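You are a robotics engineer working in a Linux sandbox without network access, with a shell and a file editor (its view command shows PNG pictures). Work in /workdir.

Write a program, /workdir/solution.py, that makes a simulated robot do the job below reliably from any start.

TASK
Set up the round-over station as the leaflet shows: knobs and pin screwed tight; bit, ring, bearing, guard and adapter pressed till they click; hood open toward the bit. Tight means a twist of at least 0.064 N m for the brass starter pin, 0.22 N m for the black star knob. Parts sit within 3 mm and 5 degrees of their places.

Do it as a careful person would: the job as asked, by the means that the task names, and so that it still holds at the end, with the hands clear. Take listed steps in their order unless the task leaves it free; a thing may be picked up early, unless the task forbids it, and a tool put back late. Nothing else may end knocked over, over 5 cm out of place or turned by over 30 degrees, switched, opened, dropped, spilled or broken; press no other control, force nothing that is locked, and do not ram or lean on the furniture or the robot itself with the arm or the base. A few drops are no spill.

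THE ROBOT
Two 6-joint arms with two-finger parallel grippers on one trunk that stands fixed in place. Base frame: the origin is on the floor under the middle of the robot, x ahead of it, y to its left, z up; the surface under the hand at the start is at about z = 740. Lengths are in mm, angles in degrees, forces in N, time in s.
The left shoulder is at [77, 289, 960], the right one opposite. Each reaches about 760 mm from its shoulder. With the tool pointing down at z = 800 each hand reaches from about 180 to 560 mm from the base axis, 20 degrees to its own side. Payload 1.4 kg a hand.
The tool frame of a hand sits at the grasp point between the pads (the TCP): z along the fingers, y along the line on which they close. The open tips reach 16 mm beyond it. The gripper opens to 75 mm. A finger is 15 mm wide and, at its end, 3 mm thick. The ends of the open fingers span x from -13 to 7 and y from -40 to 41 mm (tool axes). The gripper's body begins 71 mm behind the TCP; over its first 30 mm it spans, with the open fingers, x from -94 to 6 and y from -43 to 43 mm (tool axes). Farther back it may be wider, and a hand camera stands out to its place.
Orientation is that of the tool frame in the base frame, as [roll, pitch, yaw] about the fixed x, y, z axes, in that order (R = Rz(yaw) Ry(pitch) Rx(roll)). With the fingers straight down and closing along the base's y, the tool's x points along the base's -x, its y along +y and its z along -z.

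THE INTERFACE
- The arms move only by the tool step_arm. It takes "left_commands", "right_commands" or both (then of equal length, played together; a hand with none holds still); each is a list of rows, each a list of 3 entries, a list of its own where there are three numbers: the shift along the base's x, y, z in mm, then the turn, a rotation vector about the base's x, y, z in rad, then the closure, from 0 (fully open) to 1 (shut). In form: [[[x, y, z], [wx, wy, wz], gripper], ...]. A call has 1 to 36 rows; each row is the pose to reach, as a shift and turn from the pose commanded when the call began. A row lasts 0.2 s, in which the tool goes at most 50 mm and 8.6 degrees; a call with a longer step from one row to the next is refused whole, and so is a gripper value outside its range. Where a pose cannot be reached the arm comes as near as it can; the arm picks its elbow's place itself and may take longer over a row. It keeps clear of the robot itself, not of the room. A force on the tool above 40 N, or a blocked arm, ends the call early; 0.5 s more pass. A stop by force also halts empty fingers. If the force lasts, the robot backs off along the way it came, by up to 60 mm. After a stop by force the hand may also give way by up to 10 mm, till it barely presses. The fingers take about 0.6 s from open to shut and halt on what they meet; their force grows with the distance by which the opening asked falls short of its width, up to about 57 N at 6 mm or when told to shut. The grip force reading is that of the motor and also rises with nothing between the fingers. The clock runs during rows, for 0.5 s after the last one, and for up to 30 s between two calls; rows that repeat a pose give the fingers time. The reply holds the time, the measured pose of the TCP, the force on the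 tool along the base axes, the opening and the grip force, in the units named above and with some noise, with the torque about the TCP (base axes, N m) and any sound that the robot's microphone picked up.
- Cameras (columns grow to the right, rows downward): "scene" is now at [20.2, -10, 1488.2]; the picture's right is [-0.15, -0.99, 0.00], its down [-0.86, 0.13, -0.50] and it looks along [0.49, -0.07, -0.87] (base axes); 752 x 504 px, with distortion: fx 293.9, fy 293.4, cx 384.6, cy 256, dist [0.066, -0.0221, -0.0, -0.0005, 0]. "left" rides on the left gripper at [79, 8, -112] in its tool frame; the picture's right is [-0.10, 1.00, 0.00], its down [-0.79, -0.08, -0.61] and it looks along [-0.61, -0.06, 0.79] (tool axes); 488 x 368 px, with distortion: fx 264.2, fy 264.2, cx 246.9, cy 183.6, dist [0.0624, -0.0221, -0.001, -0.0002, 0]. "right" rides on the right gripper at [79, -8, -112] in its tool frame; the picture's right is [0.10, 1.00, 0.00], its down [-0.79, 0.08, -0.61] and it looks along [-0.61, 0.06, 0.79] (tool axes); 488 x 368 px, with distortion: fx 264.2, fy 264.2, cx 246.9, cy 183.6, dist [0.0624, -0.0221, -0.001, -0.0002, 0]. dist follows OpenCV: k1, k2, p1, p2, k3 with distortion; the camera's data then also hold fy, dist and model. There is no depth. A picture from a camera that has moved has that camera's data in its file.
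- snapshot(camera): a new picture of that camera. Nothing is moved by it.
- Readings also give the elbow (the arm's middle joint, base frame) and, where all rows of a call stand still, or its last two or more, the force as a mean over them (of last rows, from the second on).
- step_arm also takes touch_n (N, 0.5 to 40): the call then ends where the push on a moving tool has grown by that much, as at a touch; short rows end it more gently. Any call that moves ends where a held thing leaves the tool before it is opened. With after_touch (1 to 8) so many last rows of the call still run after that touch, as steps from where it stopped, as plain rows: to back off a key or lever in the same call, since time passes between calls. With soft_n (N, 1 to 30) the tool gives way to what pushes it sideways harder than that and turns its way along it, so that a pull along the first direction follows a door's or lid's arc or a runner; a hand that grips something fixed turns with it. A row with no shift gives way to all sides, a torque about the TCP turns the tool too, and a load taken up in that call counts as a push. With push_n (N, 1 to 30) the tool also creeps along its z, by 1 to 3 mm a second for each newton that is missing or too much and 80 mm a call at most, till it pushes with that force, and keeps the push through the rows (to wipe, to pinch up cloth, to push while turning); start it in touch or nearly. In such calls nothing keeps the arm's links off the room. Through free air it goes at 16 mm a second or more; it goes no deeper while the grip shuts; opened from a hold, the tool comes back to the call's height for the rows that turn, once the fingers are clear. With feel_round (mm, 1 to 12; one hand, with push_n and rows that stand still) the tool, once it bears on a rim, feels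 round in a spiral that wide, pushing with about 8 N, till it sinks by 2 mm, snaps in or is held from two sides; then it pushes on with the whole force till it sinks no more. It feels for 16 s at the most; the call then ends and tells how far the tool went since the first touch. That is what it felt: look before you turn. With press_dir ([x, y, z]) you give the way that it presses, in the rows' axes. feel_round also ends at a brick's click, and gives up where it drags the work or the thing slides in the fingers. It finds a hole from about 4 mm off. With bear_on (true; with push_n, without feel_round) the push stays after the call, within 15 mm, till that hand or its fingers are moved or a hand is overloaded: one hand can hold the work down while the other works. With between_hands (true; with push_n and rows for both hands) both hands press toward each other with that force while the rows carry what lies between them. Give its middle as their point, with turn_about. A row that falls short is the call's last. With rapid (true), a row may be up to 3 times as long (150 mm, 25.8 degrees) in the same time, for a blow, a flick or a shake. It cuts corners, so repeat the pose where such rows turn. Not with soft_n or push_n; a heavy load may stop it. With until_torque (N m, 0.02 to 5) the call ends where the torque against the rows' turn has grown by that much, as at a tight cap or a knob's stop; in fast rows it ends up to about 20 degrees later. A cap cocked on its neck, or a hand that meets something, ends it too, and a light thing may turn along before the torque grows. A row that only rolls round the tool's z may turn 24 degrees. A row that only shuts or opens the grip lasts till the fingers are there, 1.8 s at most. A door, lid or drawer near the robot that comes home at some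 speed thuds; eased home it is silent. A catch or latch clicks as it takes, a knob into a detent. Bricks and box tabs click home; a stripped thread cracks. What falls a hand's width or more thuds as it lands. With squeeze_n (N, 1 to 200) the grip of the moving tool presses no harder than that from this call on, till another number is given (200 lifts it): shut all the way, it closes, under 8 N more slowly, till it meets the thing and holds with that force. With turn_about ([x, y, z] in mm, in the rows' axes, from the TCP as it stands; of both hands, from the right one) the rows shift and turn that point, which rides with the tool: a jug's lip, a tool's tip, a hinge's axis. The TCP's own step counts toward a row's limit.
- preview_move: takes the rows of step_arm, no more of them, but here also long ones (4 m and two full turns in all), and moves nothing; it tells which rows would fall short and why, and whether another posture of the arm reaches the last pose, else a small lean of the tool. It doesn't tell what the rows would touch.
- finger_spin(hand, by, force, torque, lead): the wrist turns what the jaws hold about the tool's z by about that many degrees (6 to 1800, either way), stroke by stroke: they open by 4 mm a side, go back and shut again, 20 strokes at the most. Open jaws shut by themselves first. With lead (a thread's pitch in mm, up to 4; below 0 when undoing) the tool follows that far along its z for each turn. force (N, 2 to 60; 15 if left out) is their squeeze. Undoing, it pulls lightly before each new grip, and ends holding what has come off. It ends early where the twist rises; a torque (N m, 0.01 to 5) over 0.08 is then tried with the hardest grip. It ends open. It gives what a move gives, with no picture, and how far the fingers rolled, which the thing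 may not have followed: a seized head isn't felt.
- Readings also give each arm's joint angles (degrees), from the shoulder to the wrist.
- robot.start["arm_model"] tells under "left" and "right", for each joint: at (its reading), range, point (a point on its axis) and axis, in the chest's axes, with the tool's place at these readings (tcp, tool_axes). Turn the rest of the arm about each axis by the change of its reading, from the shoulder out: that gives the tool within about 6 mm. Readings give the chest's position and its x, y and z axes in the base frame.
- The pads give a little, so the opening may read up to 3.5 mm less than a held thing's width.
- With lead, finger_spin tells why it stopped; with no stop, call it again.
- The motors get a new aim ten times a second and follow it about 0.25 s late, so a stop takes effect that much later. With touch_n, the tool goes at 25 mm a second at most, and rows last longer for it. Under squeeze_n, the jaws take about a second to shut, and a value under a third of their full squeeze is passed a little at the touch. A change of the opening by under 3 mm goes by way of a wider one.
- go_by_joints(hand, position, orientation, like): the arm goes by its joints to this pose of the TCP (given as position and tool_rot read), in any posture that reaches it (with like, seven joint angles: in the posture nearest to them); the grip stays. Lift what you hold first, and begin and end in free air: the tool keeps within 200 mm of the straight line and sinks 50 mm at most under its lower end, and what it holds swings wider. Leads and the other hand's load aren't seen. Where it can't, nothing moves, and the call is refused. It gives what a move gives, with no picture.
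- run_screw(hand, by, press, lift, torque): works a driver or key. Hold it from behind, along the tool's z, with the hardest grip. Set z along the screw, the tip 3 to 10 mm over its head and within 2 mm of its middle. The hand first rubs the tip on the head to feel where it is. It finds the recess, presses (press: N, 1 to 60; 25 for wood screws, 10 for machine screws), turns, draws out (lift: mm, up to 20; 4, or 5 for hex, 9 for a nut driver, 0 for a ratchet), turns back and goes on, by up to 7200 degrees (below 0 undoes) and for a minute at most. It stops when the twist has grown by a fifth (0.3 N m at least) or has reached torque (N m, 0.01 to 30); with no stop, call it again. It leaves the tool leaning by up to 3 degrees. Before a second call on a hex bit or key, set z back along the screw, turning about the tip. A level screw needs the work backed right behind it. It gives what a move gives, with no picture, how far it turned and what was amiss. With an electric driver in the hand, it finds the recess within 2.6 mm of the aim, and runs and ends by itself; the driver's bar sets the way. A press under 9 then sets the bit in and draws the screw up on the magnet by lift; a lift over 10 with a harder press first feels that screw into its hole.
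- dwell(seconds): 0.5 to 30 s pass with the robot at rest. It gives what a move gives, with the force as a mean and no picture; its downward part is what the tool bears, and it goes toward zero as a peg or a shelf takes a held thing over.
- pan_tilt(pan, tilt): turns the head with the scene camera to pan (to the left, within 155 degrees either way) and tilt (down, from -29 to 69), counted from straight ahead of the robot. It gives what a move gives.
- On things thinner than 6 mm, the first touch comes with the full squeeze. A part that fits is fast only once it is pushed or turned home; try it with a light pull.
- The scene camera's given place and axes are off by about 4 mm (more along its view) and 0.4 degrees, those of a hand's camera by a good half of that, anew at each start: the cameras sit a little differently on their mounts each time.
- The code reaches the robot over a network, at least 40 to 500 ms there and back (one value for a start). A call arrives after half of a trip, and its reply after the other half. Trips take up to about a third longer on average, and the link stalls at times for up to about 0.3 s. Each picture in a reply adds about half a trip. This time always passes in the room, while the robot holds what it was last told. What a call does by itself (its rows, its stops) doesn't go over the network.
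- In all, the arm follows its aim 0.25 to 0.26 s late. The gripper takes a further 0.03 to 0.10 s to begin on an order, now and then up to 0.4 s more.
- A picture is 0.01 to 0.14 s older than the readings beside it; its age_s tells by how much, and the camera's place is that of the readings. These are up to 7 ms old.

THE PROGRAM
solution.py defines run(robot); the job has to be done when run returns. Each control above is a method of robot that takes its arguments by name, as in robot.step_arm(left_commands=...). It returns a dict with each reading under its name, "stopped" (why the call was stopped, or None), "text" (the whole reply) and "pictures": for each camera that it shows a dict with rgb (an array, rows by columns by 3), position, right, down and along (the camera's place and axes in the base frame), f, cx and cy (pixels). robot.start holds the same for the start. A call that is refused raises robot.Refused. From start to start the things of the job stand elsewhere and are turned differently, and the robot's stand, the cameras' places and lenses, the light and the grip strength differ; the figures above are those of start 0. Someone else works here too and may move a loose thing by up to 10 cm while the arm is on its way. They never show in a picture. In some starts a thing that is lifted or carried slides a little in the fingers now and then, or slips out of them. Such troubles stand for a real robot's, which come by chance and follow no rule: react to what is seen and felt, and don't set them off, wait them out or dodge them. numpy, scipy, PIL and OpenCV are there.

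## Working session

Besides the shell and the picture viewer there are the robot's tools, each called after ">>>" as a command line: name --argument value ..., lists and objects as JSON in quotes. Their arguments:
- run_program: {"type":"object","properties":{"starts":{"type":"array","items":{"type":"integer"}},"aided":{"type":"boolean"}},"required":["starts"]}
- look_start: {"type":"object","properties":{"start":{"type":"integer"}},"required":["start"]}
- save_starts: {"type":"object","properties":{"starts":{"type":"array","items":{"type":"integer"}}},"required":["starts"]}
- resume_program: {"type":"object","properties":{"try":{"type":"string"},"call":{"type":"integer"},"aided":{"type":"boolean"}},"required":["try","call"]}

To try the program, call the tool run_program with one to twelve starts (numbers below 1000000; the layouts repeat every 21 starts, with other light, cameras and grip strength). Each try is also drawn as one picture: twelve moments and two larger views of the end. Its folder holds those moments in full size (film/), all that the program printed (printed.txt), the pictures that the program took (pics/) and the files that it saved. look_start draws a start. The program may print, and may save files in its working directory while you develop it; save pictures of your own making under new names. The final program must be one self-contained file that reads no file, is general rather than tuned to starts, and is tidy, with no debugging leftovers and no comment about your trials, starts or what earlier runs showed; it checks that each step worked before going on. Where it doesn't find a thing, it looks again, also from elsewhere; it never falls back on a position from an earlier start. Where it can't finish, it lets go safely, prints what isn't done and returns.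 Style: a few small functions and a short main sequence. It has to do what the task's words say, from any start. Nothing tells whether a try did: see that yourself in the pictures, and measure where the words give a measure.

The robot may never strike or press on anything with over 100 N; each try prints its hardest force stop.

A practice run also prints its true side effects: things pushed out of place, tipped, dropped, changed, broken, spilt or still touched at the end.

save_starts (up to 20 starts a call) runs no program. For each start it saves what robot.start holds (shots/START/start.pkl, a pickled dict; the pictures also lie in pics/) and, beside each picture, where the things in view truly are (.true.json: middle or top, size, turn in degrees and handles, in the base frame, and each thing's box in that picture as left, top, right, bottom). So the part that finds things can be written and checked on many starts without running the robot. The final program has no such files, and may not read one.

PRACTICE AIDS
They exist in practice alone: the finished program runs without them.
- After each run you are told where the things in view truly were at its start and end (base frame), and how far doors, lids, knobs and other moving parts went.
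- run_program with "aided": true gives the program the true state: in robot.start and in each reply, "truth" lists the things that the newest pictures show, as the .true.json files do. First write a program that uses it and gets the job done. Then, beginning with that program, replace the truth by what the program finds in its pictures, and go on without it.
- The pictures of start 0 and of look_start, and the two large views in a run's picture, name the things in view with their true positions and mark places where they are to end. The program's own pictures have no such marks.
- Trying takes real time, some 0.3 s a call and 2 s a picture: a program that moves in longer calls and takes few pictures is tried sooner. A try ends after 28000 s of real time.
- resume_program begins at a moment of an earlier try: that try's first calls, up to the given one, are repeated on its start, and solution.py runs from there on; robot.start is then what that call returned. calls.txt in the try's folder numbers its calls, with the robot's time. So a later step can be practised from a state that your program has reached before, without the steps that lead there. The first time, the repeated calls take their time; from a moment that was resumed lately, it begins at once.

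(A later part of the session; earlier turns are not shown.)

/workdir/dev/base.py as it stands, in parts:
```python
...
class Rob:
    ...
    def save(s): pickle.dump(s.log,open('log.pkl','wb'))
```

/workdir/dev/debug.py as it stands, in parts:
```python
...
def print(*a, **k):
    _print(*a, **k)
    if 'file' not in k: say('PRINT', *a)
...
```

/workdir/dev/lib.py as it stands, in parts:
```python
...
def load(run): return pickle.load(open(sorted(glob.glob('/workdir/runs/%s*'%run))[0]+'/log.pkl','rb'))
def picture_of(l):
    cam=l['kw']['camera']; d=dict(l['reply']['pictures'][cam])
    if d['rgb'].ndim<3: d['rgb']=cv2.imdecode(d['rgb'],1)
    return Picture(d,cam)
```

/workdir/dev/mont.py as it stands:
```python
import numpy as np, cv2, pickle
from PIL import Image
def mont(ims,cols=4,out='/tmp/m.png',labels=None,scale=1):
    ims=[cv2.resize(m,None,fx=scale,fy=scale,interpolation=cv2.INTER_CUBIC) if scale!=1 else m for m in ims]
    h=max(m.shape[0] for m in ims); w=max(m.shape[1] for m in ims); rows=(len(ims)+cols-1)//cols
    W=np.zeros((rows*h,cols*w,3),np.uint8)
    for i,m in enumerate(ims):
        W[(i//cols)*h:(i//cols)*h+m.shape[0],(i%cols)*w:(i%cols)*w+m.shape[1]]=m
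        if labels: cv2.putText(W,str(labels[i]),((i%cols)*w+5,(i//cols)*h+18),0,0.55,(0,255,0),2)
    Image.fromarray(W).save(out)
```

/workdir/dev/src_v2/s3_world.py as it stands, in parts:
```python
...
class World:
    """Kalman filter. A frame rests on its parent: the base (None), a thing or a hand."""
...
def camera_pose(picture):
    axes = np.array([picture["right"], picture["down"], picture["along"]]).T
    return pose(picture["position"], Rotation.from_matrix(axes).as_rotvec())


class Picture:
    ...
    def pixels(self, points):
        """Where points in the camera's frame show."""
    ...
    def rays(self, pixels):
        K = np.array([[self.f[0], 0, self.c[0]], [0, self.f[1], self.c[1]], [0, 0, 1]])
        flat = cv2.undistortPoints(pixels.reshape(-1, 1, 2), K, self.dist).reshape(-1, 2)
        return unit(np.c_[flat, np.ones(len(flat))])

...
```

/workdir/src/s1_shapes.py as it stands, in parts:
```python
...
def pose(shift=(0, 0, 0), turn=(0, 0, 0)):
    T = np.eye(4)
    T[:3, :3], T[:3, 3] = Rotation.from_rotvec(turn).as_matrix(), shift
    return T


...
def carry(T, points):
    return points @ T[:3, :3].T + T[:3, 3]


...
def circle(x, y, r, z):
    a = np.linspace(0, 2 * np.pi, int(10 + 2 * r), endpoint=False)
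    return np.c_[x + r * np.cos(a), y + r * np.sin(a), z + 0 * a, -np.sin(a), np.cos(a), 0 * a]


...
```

View /tmp/m.png

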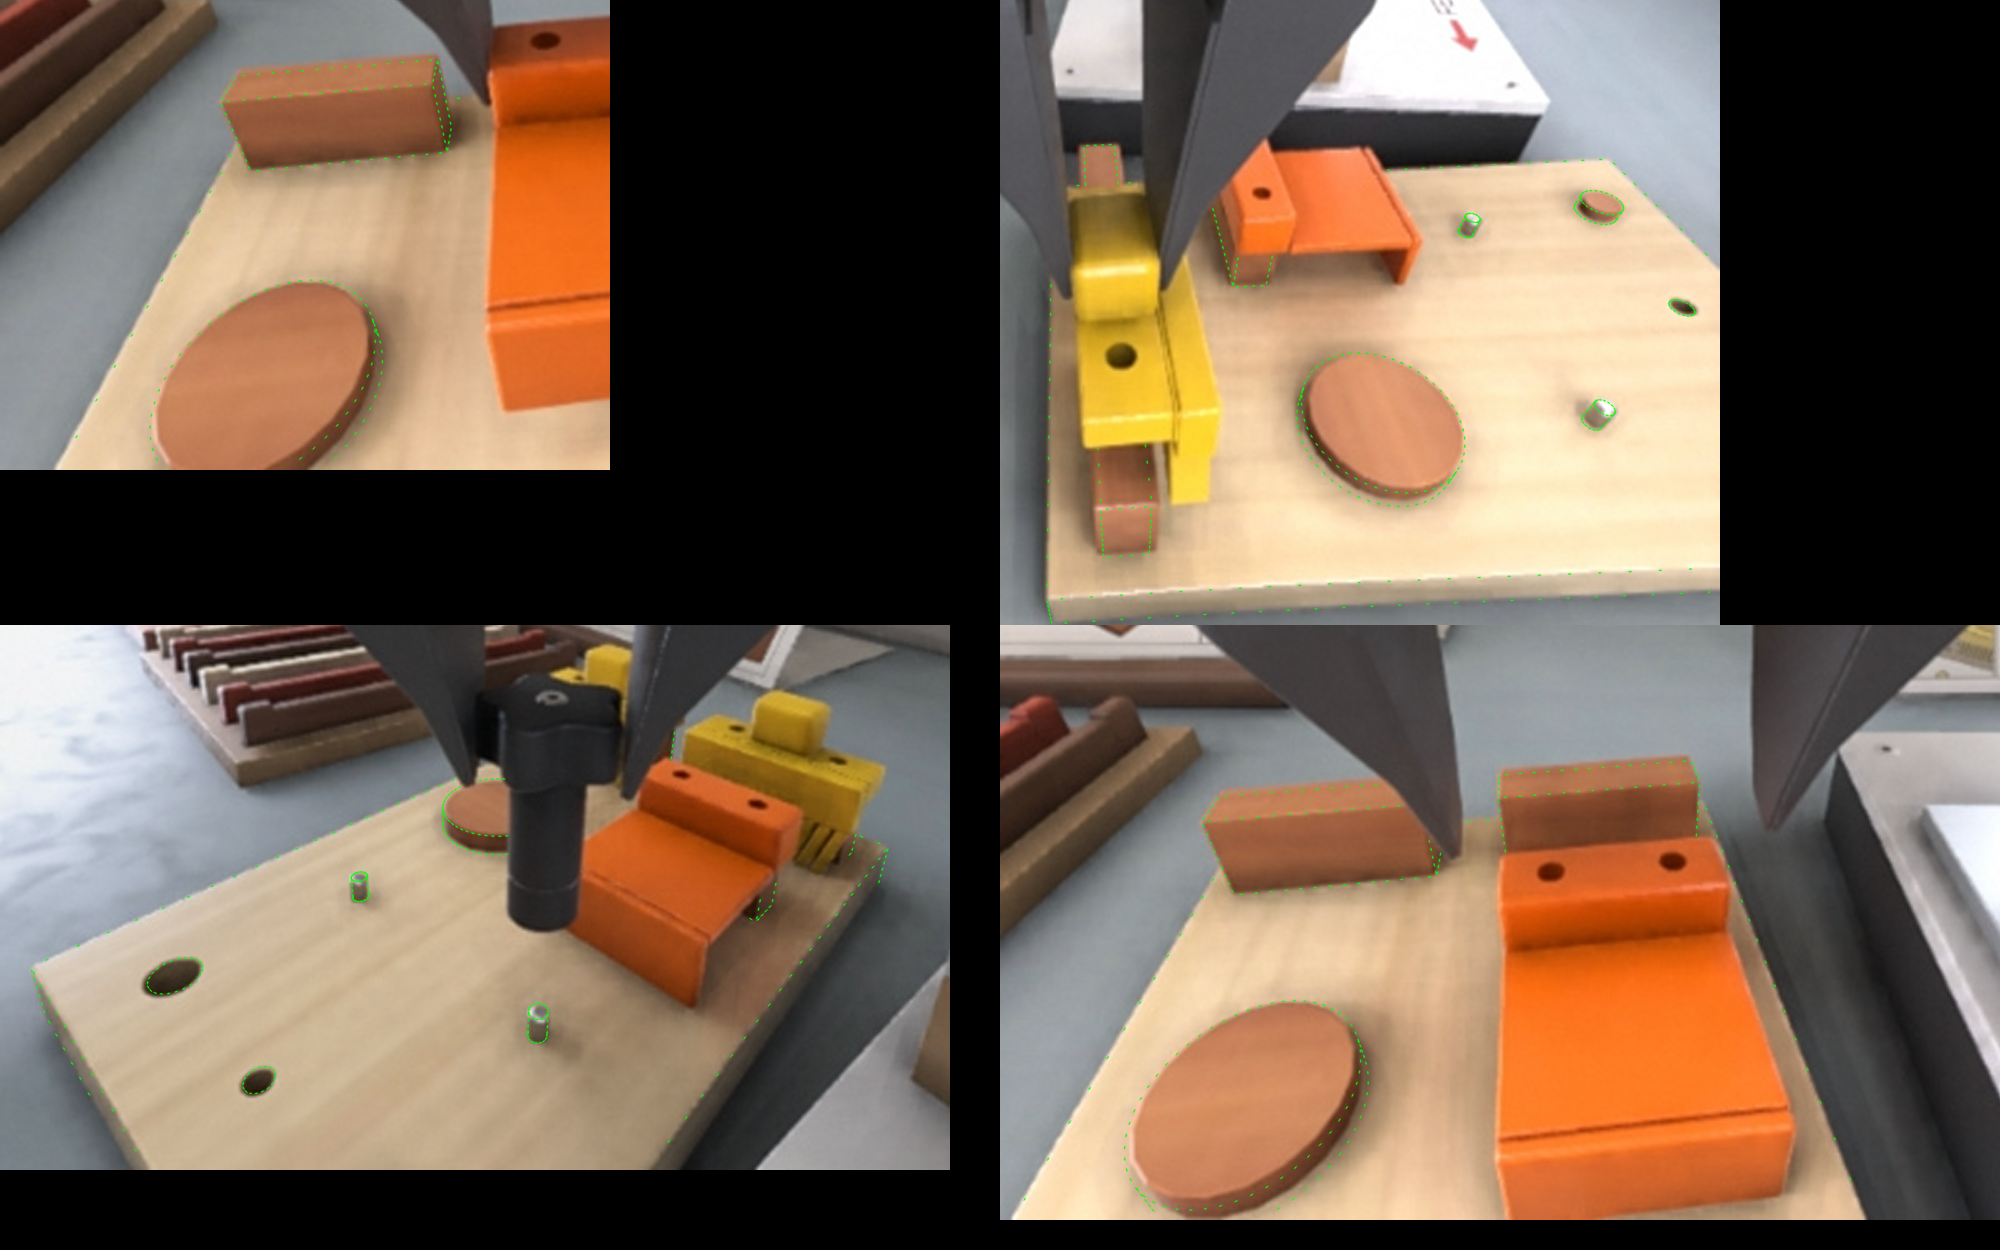

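```bash
cd /workdir/dev; cat > h.py <<'E'
from lib import *
ims=[]
for run in ('018_start5','018_start2','018_start7','018_start12'):
    l=[l for l in load(run) if l['call']=='snapshot'][0]; pic=picture_of(l); w=World(); vars(w).update(l['world'])
    im=cv2.resize(pic.rgb.astype(np.uint8),None,fx=1.6,fy=1.6); C=inv(w.pose('scene camera'))
    for x in range(150,951,50):
        for y in range(-700,701,100):
            p=(pic.pixels(carry(C,np.array([[x,y,740.]])))[0]*1.6).astype(int); cv2.circle(im,tuple(p),2,(255,0,0) if x==250 or y==-600 else (0,255,0),-1)
    ims.append(im[130:650,200:1050])
mont(ims,2)
print({k:[ (j['range']) for j in v['joints']] if 'joints' in v else list(v) for k,v in pickle.load(open('/workdir/shots/0/start.pkl','rb'))['arm_model'].items() if isinstance(v,dict)})
E
python3 h.py
```

```text
{'left': ['at', 'range', 'point', 'axis', 'slides', 'tcp', 'tool_axes'], 'right': ['at', 'range', 'point', 'axis', 'slides', 'tcp', 'tool_axes']}
```

View /tmp/m.png

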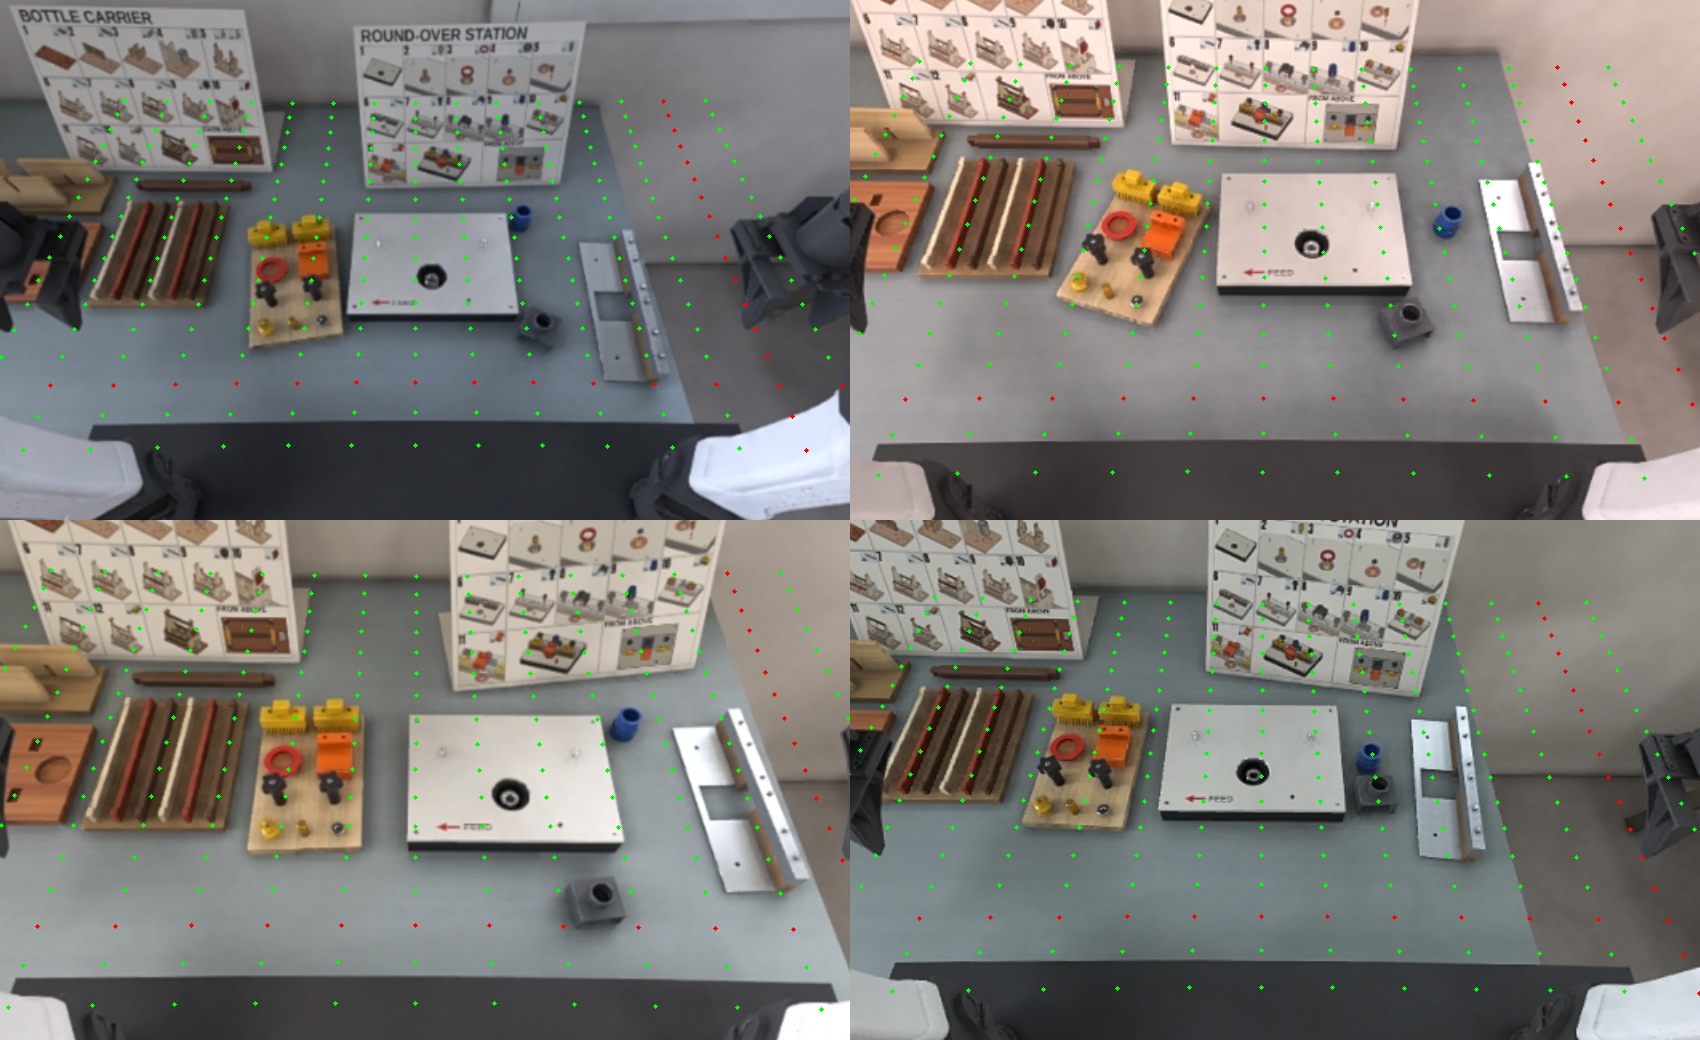

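```bash
cd /workdir; ls runs/018_start5/film | head -20; python3 -c "
import pickle,numpy as np
m=pickle.load(open('/workdir/shots/0/start.pkl','rb'))['arm_model']['right']; print(m['range'])
from PIL import Image; import glob
f=sorted(glob.glob('runs/018_start5/film/*')); a=[Image.open(f[i]).convert('RGB') for i in (0,-2)]; print([x.size for x in a])
W=Image.new('RGB',(1400,520)); [W.paste(x.resize((700,int(700*x.size[1]/x.size[0]))),(700*i,0)) for i,x in enumerate(a)]; W.save('/tmp/m.png')"
```

```text
00_0s.png
01_60s.png
02_116s.png
03_170s.png
04_278s.png
05_396s.png
06_617s.png
07_858s.png
08_1061s.png
09_1243s.png
10_1533s.png
11_1691s.png
[[-148.0, 173.0], [-88.0, 118.0], [0.0, 0.0], [2.0, 175.0], [-88.0, 88.0], [2.0, 178.0], [-118.0, 118.0]]
[(640, 400), (640, 400)]
```

View /tmp/m.png

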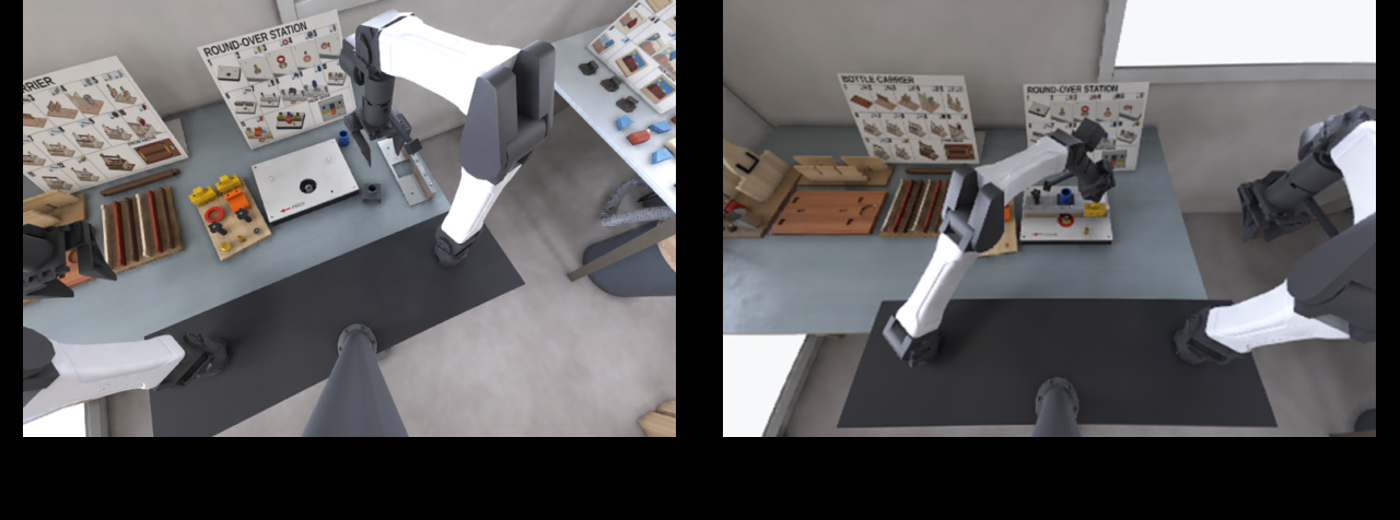

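```bash
cd /workdir/dev; cat > h.py <<'E'
from lib import *
S=pickle.load(open('/workdir/shots/0/start.pkl','rb')); d=S['pictures']['scene']; pic=Picture(d,'scene'); C=camera_pose(d)
im=cv2.resize((255*(pic.rgb/255)**.6).astype(np.uint8),None,fx=2.5,fy=2.5,interpolation=cv2.INTER_CUBIC)
for z,c in ((800,(255,0,0)),(840,(0,255,0)),(870,(0,128,255)),(900,(255,255,0))):
    for y in (300,-300):
        for p in pic.pixels(carry(inv(C),circle(60,y,38,z)[::3,:3])): cv2.circle(im,tuple(((p+.5)*2.5).astype(int)),1,c,-1)
    r=pic.rays(np.array([(124,378),(563,303),(627,453.)]))@C[:3,:3].T; print(z,(C[:3,3]+r*((z-C[2,3])/r[:,2:]))[:,:2].ravel())
mont([im[850:1250,300:700],im[750:1150,1150:1600]],2)
E
python3 h.py
```

```text
800 [ 197.6  518.5  214.3 -476.7  -84.1 -457.6]
840 [ 187.3  487.7  203.  -449.6  -78.  -431.6]
870 [ 179.6  464.7  194.6 -429.3  -73.5 -412.1]
900 [ 171.8  441.7  186.1 -408.9  -68.9 -392.6]
```

View /tmp/m.png

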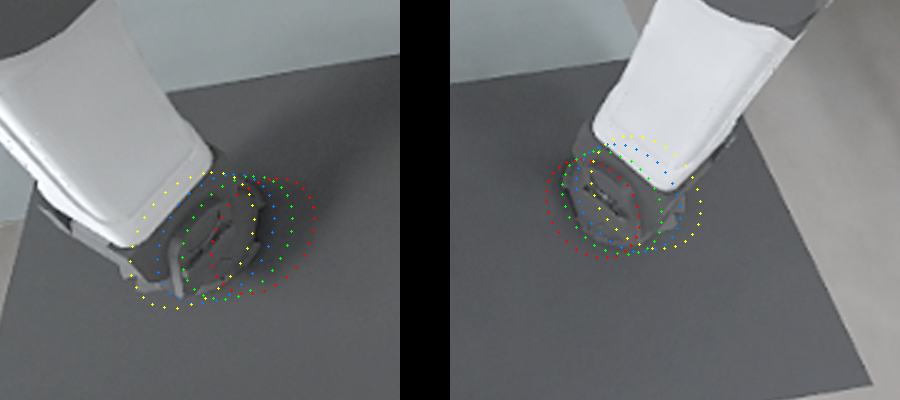

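```bash
cd /workdir/src; wc -l *.py; cat s1_shapes.py s2_kin.py
```

```text
  263 s1_shapes.py
   72 s2_kin.py
  450 s3_world.py
  168 s4_motion.py
  128 s5_plan.py
  268 s6_job.py
 1349 total
"""Sets up the round-over station as its leaflet shows.

Every thing has a small solid model. Its edges are fitted to each picture, and one
Kalman filter joins these fits to the places of the things, the seat of a part in the
fingers and the errors of the arms and cameras. Lengths are in mm, angles in rad.
"""
from collections import namedtuple
from functools import lru_cache
from itertools import product

import cv2
import numpy as np
from numpy.linalg import inv, norm
from scipy.spatial import ConvexHull
from scipy.spatial.transform import Rotation

TABLE = 740.0
HANDS = ("left", "right")
DEG = np.pi / 180


class Trouble(Exception):
    """A step did not work."""


# ---------------------------------------------------------------- poses

def pose(shift=(0, 0, 0), turn=(0, 0, 0)):
    T = np.eye(4)
    T[:3, :3], T[:3, 3] = Rotation.from_rotvec(turn).as_matrix(), shift
    return T


def at(x=0.0, y=0.0, z=0.0, yaw=0.0):
    return pose((x, y, z), (0, 0, yaw))


def moved(T, step):
    """T shifted and turned about its own origin, along the base axes."""
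    out = pose(T[:3, 3] + step[:3], step[3:])
    out[:3, :3] = out[:3, :3] @ T[:3, :3]
    return out


def step_between(A, B):
    """The step for which moved(A, step) is B."""
    return np.r_[B[:3, 3] - A[:3, 3], Rotation.from_matrix(B[:3, :3] @ A[:3, :3].T).as_rotvec()]


def carry(T, points):
    return points @ T[:3, :3].T + T[:3, 3]


def adjoint(T):
    R = T[:3, :3]
    return np.block([[R, np.cross(T[:3, 3], R.T).T], [np.zeros((3, 3)), R]])


def yaw_of(T):
    return np.arctan2(T[1, 0], T[0, 0])


def tilt_of(T):
    return np.arccos(np.clip(T[2, 2], -1, 1))


def unit(v):
    return v / (norm(v, axis=-1, keepdims=True) + 1e-12)


# ---------------------------------------------------------------- solids

def line(a, b, gap=3.0):
    """Samples (place and direction) of a straight edge."""
    a, b = np.array(a, float), np.array(b, float)
    length = norm(b - a)
    n = int(max(1, min(length / gap, 8 + length / 10)))
    return np.c_[a + np.outer((np.arange(n) + .5) / n, b - a), np.tile(unit(b - a), (n, 1))]


def loop(outline, z):
    corners = np.c_[outline, np.full(len(outline), z)]
    return np.vstack([line(a, b) for a, b in zip(corners, np.roll(corners, -1, 0))])


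def circle(x, y, r, z):
    a = np.linspace(0, 2 * np.pi, int(10 + 2 * r), endpoint=False)
    return np.c_[x + r * np.cos(a), y + r * np.sin(a), z + 0 * a, -np.sin(a), np.cos(a), 0 * a]


class Solid:
    """A convex piece with its colour, its edges and upright bores (x, y, radius)."""

    def __init__(self, corners, colour, edges=(), bores=(), barrel=None):
        self.corners = np.array(corners, float)
        self.colour, self.bores, self.barrel = colour, bores, barrel
        self.edges = np.vstack([*edges, np.zeros((0, 6))])
        self.planes = np.unique(ConvexHull(self.corners).equations.round(5), axis=0)
        self.middle = (self.corners.max(0) + self.corners.min(0)) / 2
        self.radius = norm(self.corners - self.middle, axis=1).max()

    def edges_from(self, eye):
        """The edges, with the two sides of a cylinder as that eye sees them."""
        if not self.barrel:
            return self.edges
        x, y, r, low, high = self.barrel
        toward = np.arctan2(eye[1] - y, eye[0] - x)
        aside = np.arccos(min(1, r / np.hypot(eye[0] - x, eye[1] - y)))
        feet = [(x + r * np.cos(a), y + r * np.sin(a)) for a in (toward - aside, toward + aside)]
        return np.vstack([self.edges] + [line((*p, low), (*p, high), 2) for p in feet])


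def slab(outline, low, high):
    return [(*p, z) for p in outline for z in (low, high)]


def rectangle(x0, x1, y0, y1):
    return [(x0, y0), (x1, y0), (x1, y1), (x0, y1)]


def box(x0, x1, y0, y1, low, high, colour, bores=(), marks=()):
    outline = rectangle(x0, x1, y0, y1)
    edges = [loop(outline, low), loop(outline, high), *marks]
    edges += [line((*p, low), (*p, high)) for p in outline] + [circle(*b, high) for b in bores]
    return Solid(slab(outline, low, high), colour, edges, bores)


def rod(r, low, high, colour, bore=0, marks=(), x=0, y=0):
    rims = [circle(x, y, radius, z) for radius in (r, bore) if radius for z in (low, high)]
    return Solid(np.vstack(rims)[:, :3], colour, [*rims, *marks],
                 [(x, y, bore)] if bore else [], (x, y, r, low, high))


def disc(r):
    return circle(0, 0, r, 0)[:, :2]


METAL = (np.nan,) * 3
WHITE, BLACK, DARK, GREY = (175, 182, 185), (25, 26, 29), (48, 50, 53), (58, 65, 72)
WOOD, BOARD, BRASS, SLATE = (165, 145, 110), (115, 88, 58), (120, 92, 34), (105, 115, 120)
YELLOW, ORANGE, RED, BLUE = (158, 128, 32), (175, 82, 30), (152, 51, 46), (31, 58, 112)
CHERRY = (145, 100, 72)


def plate_shape():
    """From the middle of the recess, at the top; x points away from the robot."""
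    arrow = [(0, 110.3), (-6.9, 96.1), (-2.2, 96.1), (-2.2, 76.8), (2.2, 76.8), (2.2, 96.1), (6.9, 96.1)]
    marks = [circle(x, y, 4, 0) for x in (-62.5, 133.5) for y in (-137.8, 137.8)]
    marks += [loop(np.add(arrow, (-54.5, 0)), 0), circle(0, 0, 28, -6.4)]
    foot = rectangle(-74.3, 144.8, -149.5, 149.5)
    return [box(-74.6, 145.1, -149.8, 149.8, -6.4, 0, WHITE, [(0, 0, 28), (-50, -64.9, 3.1)], marks),
            Solid(slab(foot, -39.8, -6.4), BLACK, [loop(foot, -39.8)], [(0, 0, 28)]),
            Solid(slab(disc(28), -30, -6.4), BLACK, [circle(0, 0, 21.7, -6.4)], [(0, 0, 21.7)]),
            rod(12.2, -30, -11.4, METAL, 5.6),
            rod(3, 0, 15.5, METAL, x=68, y=100), rod(3, 0, 15.5, METAL, x=68, y=-100)]


def holder_shape():
    return [box(-120, 120, -80, 80, 0, 18, WOOD, [(-95, 48, 6.6), (-95, 0, 3.5)]),
            rod(22, 18, 26, CHERRY, x=23, y=40), rod(7, 18, 23.2, CHERRY, x=-95, y=-48),
            box(41.2, 53.2, -62.2, -18.2, 18, 38, CHERRY),
            *[box(93.3, 105.3, y - 30, y + 30, 18, 46, CHERRY) for y in (-41, 41)],
            *[rod(2.5, 18, 26, METAL, x=-41, y=y) for y in (-40, 40)]]


def bit_shape():
    solids = [rod(5.8, 0, 25.4, METAL), rod(2.9, 40.3, 49.4, METAL)]
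    angles = np.array([-85, -65, -45, -25, -5, 15, 35, 55, 78]) * DEG
    radii = np.array([10.9, 11.9, 12.1, 13.8, 15.9, 16.2, 16.2, 16.2, 16.2])
    for side in (1, -1):
        rim = side * np.c_[radii * np.cos(angles), radii * np.sin(angles)]
        edges = [line((*p, z), (*q, z)) for k, z in ((1, 25.4), (1, 33.8), (.6, 40.3))
                 for p, q in zip(k * rim[:-1], k * rim[1:])]
        rim = np.vstack([rim, -rim[:1]])
        solids += [Solid(slab(rim, 25.4, 33.8), YELLOW, edges), Solid(slab(.6 * rim, 33.8, 40.3), YELLOW)]
    return solids


def knob_shape():
    a = np.linspace(0, 2 * np.pi, 40, endpoint=False)
    star = np.c_[np.cos(a), np.sin(a)] * (14.75 + 2.55 * np.cos(5 * a))[:, None]
    edges = [loop(star, 42), loop(star, 55.5), circle(0, 0, 3.5, 55.5)]
    lobes = [Solid(slab(np.roll(star, 3 - 8 * i, 0)[:7], 42, 55.5), DARK) for i in range(5)]
    return [rod(8.7, 0, 42, DARK), Solid(slab(disc(12.2), 42, 55.5), DARK, edges), *lobes]


def fence_shape():
    """From the middle between its two holes, at the underside."""
    bridge = [line((x, -29.7, z), (x, 29.7, z)) for x in (16.6, 26.4) for z in (0, 5.7)]
    solids = [box(-58.4, -40.5, -140, 140, 28.4, 49.9, METAL),
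              Solid(slab(rectangle(16.6, 26.4, -29.7, 29.7), 0, 5.7), METAL, bridge)]
    for s in (-1, 1):
        solids += [box(-58.4, -40.5, s * 22.2, s * 140, 0, 28.4, BOARD),
                   box(-40.5, 26.4, s * 29.7, s * 140, 0, 5.7, METAL, [(0, s * 100, 3.3)])]
        solids += [rod(2.95, 49.9, 58.9, METAL, x=-49.4, y=s * y) for y in (14, 72, 112)]
    return solids


def hood_shape():
    """Open toward -x."""
    outer, inner = rectangle(-28, 28.3, -29.2, 29.2), rectangle(-28, 25.3, -26.2, 26.2)
    foot = outer + inner[::-1]
    edges = [loop(outer, 35.1), loop(foot, 0), line((*inner[0], 32.1), (*inner[3], 32.1))]
    edges += [line((*p, 0), (*p, 35.1)) for p in outer] + [line((*p, 0), (*p, 32.1)) for p in inner[::3]]
    walls = rectangle(-28, 28.3, -29.2, -26.2), rectangle(-28, 28.3, 26.2, 29.2), rectangle(25.3, 28.3, -29.2, 29.2)
    return [Solid(slab(outer, 32.1, 35.1), GREY, edges), rod(15.8, 35.1, 54, GREY, 12.8),
            *[Solid(slab(wall, 0, 32.1), GREY) for wall in walls]]


def feather_shape():
    """From the middle between its two holes, at the underside of the bar; so is the guard."""
    return [box(-9.2, 8, -33.7, 33.7, 0, 9.7, YELLOW, [(0, -20, 3.1), (0, 20, 3.1)]),
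            box(-18.4, -9.2, -33.7, 33.7, -7.2, 9.7, YELLOW), box(-8.5, 7.7, -11.1, 11.1, 9.7, 27.2, YELLOW),
            Solid(slab(rectangle(-18.4, -9.2, -31.7, 31.7), -28, -7.2), YELLOW)]


def guard_shape():
    return [box(-9.1, 8, -25, 25, 0, 17.7, ORANGE, [(0, -14, 3.1), (0, 14, 3.1)]),
            box(-51.2, -9.1, -25.4, 25.4, 0, 3.7, ORANGE), box(-53.8, -51.2, -25.4, 25.4, -19.4, 3.7, ORANGE)]


def leaflet_shape():
    corners = np.array([(0, -210, 0), (0, 210, 0), (149, 210, 258), (149, -210, 258)], float)
    edges = [line(a, b) for a, b in zip(corners, np.roll(corners, -1, 0))]
    return [Solid([*corners, *(corners + (3, 0, 0))], WHITE, edges)]


def finger_shape(side):
    """One finger in the tool frame, with the gripper shut."""
    sections = [[(front, side * outer, z), (back, side * inner, z), (front, side * inner, z),
                 (back, side * (.3 * inner + .7 * outer), z)]
                for z, front, back, inner, outer in ((16, 5.1, -4, 0, 2.95), (8, 6.25, -12.5, 0, 3.55),
                                                     (-9, 5, -25.6, .3, 7.3), (-26, 6.4, -42.8, 1.8, 12.5),
                                                     (-44, 6.2, -56, 2, 20.4), (-72, 8, -85, 2, 27))]
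    solids = []
    for i, (a, b) in enumerate(zip(sections, sections[1:])):
        edges = [line(a[k], b[k], 1.5) for k in (0, 1) if i < 4] + ([line(a[2], a[0], .9)] if i == 0 else [])
        solids.append(Solid(a + b, (55, 55, 60), edges))
    return solids


SHAPES = {
    "table": [Solid(slab(rectangle(100, 950, -620, 900), -20, 0), SLATE)],
    "plate": plate_shape(), "leaflet": leaflet_shape(), "holder": holder_shape(),
    "bit": bit_shape(), "ring": [rod(27.7, 0, 6.4, RED, 17.9)], "pin": [rod(6.8, 0, 29, BRASS)],
    "bearing": [rod(9.5, 0, 7.4, METAL, marks=[circle(0, 0, 8.1, 7.4), circle(0, 0, 5, 7.4)])],
    "knob": knob_shape(), "featherboard": feather_shape(), "guard": guard_shape(),
    "fence": fence_shape(), "hood": hood_shape(),
    "adapter": [rod(19.6, 0, 20.3, BLUE), rod(17.2, 20.3, 44.9, BLUE, 13.3)],
    "palm": [Solid(slab(rectangle(-94, 10, -68, 68), -101, -55), DARK)],
}
FINGERS = {side: finger_shape(side) for side in (-1, 1)}
ON_HOLDER = {
    "bit": at(-95, 48, 4), "pin": at(-95, 0, 18), "bearing": at(-95, -48, 23.2), "ring": at(23, 40, 26),
    "left knob": at(-41, 40, 18, -.31), "right knob": at(-41, -40, 18, -.31), "guard": at(47.2, -40.2, 38),
    "left featherboard": at(99.3, 41, 46), "right featherboard": at(99.3, -41, 46),
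}


def kind_of(name):
    return name.split()[-1]


# ---------------------------------------------------------------- the arms' joints

JOINT_ZERO = np.array([0, 0, 90, 90, 90, 0]) * DEG
JOINT_RANGE = np.array([(-140, 165), (-80, 112), (24, 170), (-85, 85), (6, 174), (-119, 119)]) * DEG
DOWN = np.diag([-1.0, 1, -1, 1])


def side_of(hand):
    return 1 if hand == "left" else -1


def chain(hand, q):
    """The tool's pose, and each joint's place and axis, at these joint angles."""
    s = side_of(hand)
    places = np.array([(60, 0, 919), (80, 0, 960), (80, 0, 1224), (325, 0, 1284), (325, 0, 1210), (325, 0, 1175.)])
    places[:, 1] = 300 * s
    axes = np.array([(0, 0, -s), (0, 1, 0), (0, 1, 0), (0, 1, 0), (s, 0, 0), (0, 0, s)], float)
    turns = Rotation.from_rotvec(axes * (q - JOINT_ZERO)[:, None]).as_matrix()
    T, links = np.eye(4), []
    for place, turn in zip(places, turns):
        T[:3, 3] += T[:3, :3] @ (place - turn @ place)
        T[:3, :3] = T[:3, :3] @ turn
        link = T.copy()
        link[:3, 3] = carry(T, place)
        links.append(link)
    T[:3, 3] = carry(T, np.array([281, 300 * s, 1043.7]))
    links = np.array(links)
    return T @ DOWN, links, np.einsum("nij,nj->ni", links[:, :3, :3], axes)


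def joint_jacobian(T, links, axes):
    return np.vstack([np.cross(axes, T[:3, 3] - links[:, :3, 3]).T, axes.T])


def joints_for(hand, T):
    """The joint angles of a tool pose with the elbow up; None out of reach."""
    s = side_of(hand)
    R = (T @ DOWN)[:3, :3]
    roll_axis, centre = R[:, 2], T[:3, 3] + R @ (44, 0, 166.3)
    swing = np.arctan2(centre[1] - 300 * s, centre[0] - 60)
    ahead, across = np.array([np.cos(swing), np.sin(swing), 0]), np.array([-np.sin(swing), np.cos(swing), 0])
    lean, slope = -np.arcsin(roll_axis @ across), np.arctan2(roll_axis @ ahead, roll_axis[2])
    u = (centre - (60, 300 * s, 0)) @ ahead + 74 * np.sin(slope) - 20
    v = centre[2] + 74 * np.cos(slope) - 960
    upper, fore, kink = 264, np.hypot(245, 60), np.arctan2(245, 60)
    bend = (u * u + v * v - upper ** 2 - fore ** 2) / (2 * upper * fore)
    if abs(bend) > 1:
        return None
    bend = np.arccos(bend)
    shoulder = np.arctan2(u, v) - np.arctan2(fore * np.sin(bend), upper + fore * np.cos(bend))
    wrist = Rotation.from_euler("ZYX", [swing, slope, lean]).as_matrix().T @ R
    q = JOINT_ZERO + (-s * swing, shoulder, bend - kink, slope - shoulder - bend + kink, s * lean, s * yaw_of(wrist))
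    return q if joint_room(q) > 0 else None


def joint_room(q):
    return min((q - JOINT_RANGE[:, 0]).min(), (JOINT_RANGE[:, 1] - q).min())


def error_basis(hand, q):
    """How a misplaced link, or a joint that sags under the arm's weight, moves the tool."""
    T, links, axes = chain(hand, q)
    columns = [adjoint(at(*-T[:3, 3]) @ link) for link in (at(*links[0, :3, 3]), *links)]
    masses = np.array([0, 1.5, 1.0, .4, .4, .9])
    centres = (links[:, :3, 3] + np.vstack([links[1:, :3, 3], T[:3, 3]])) / 2
    loads = [axes[j] @ np.cross(masses[j:] @ (centres[j:] - links[j, :3, 3]), (0, 0, -.01)) for j in range(1, 5)]
    return np.hstack(columns + [joint_jacobian(T, links, axes)[:, 1:5] * loads])


ARM_DOUBT = np.r_[np.tile([1.5] * 3 + [.6 * DEG] * 3, 7), np.array([.1, .1, .4, .4]) * DEG]
```

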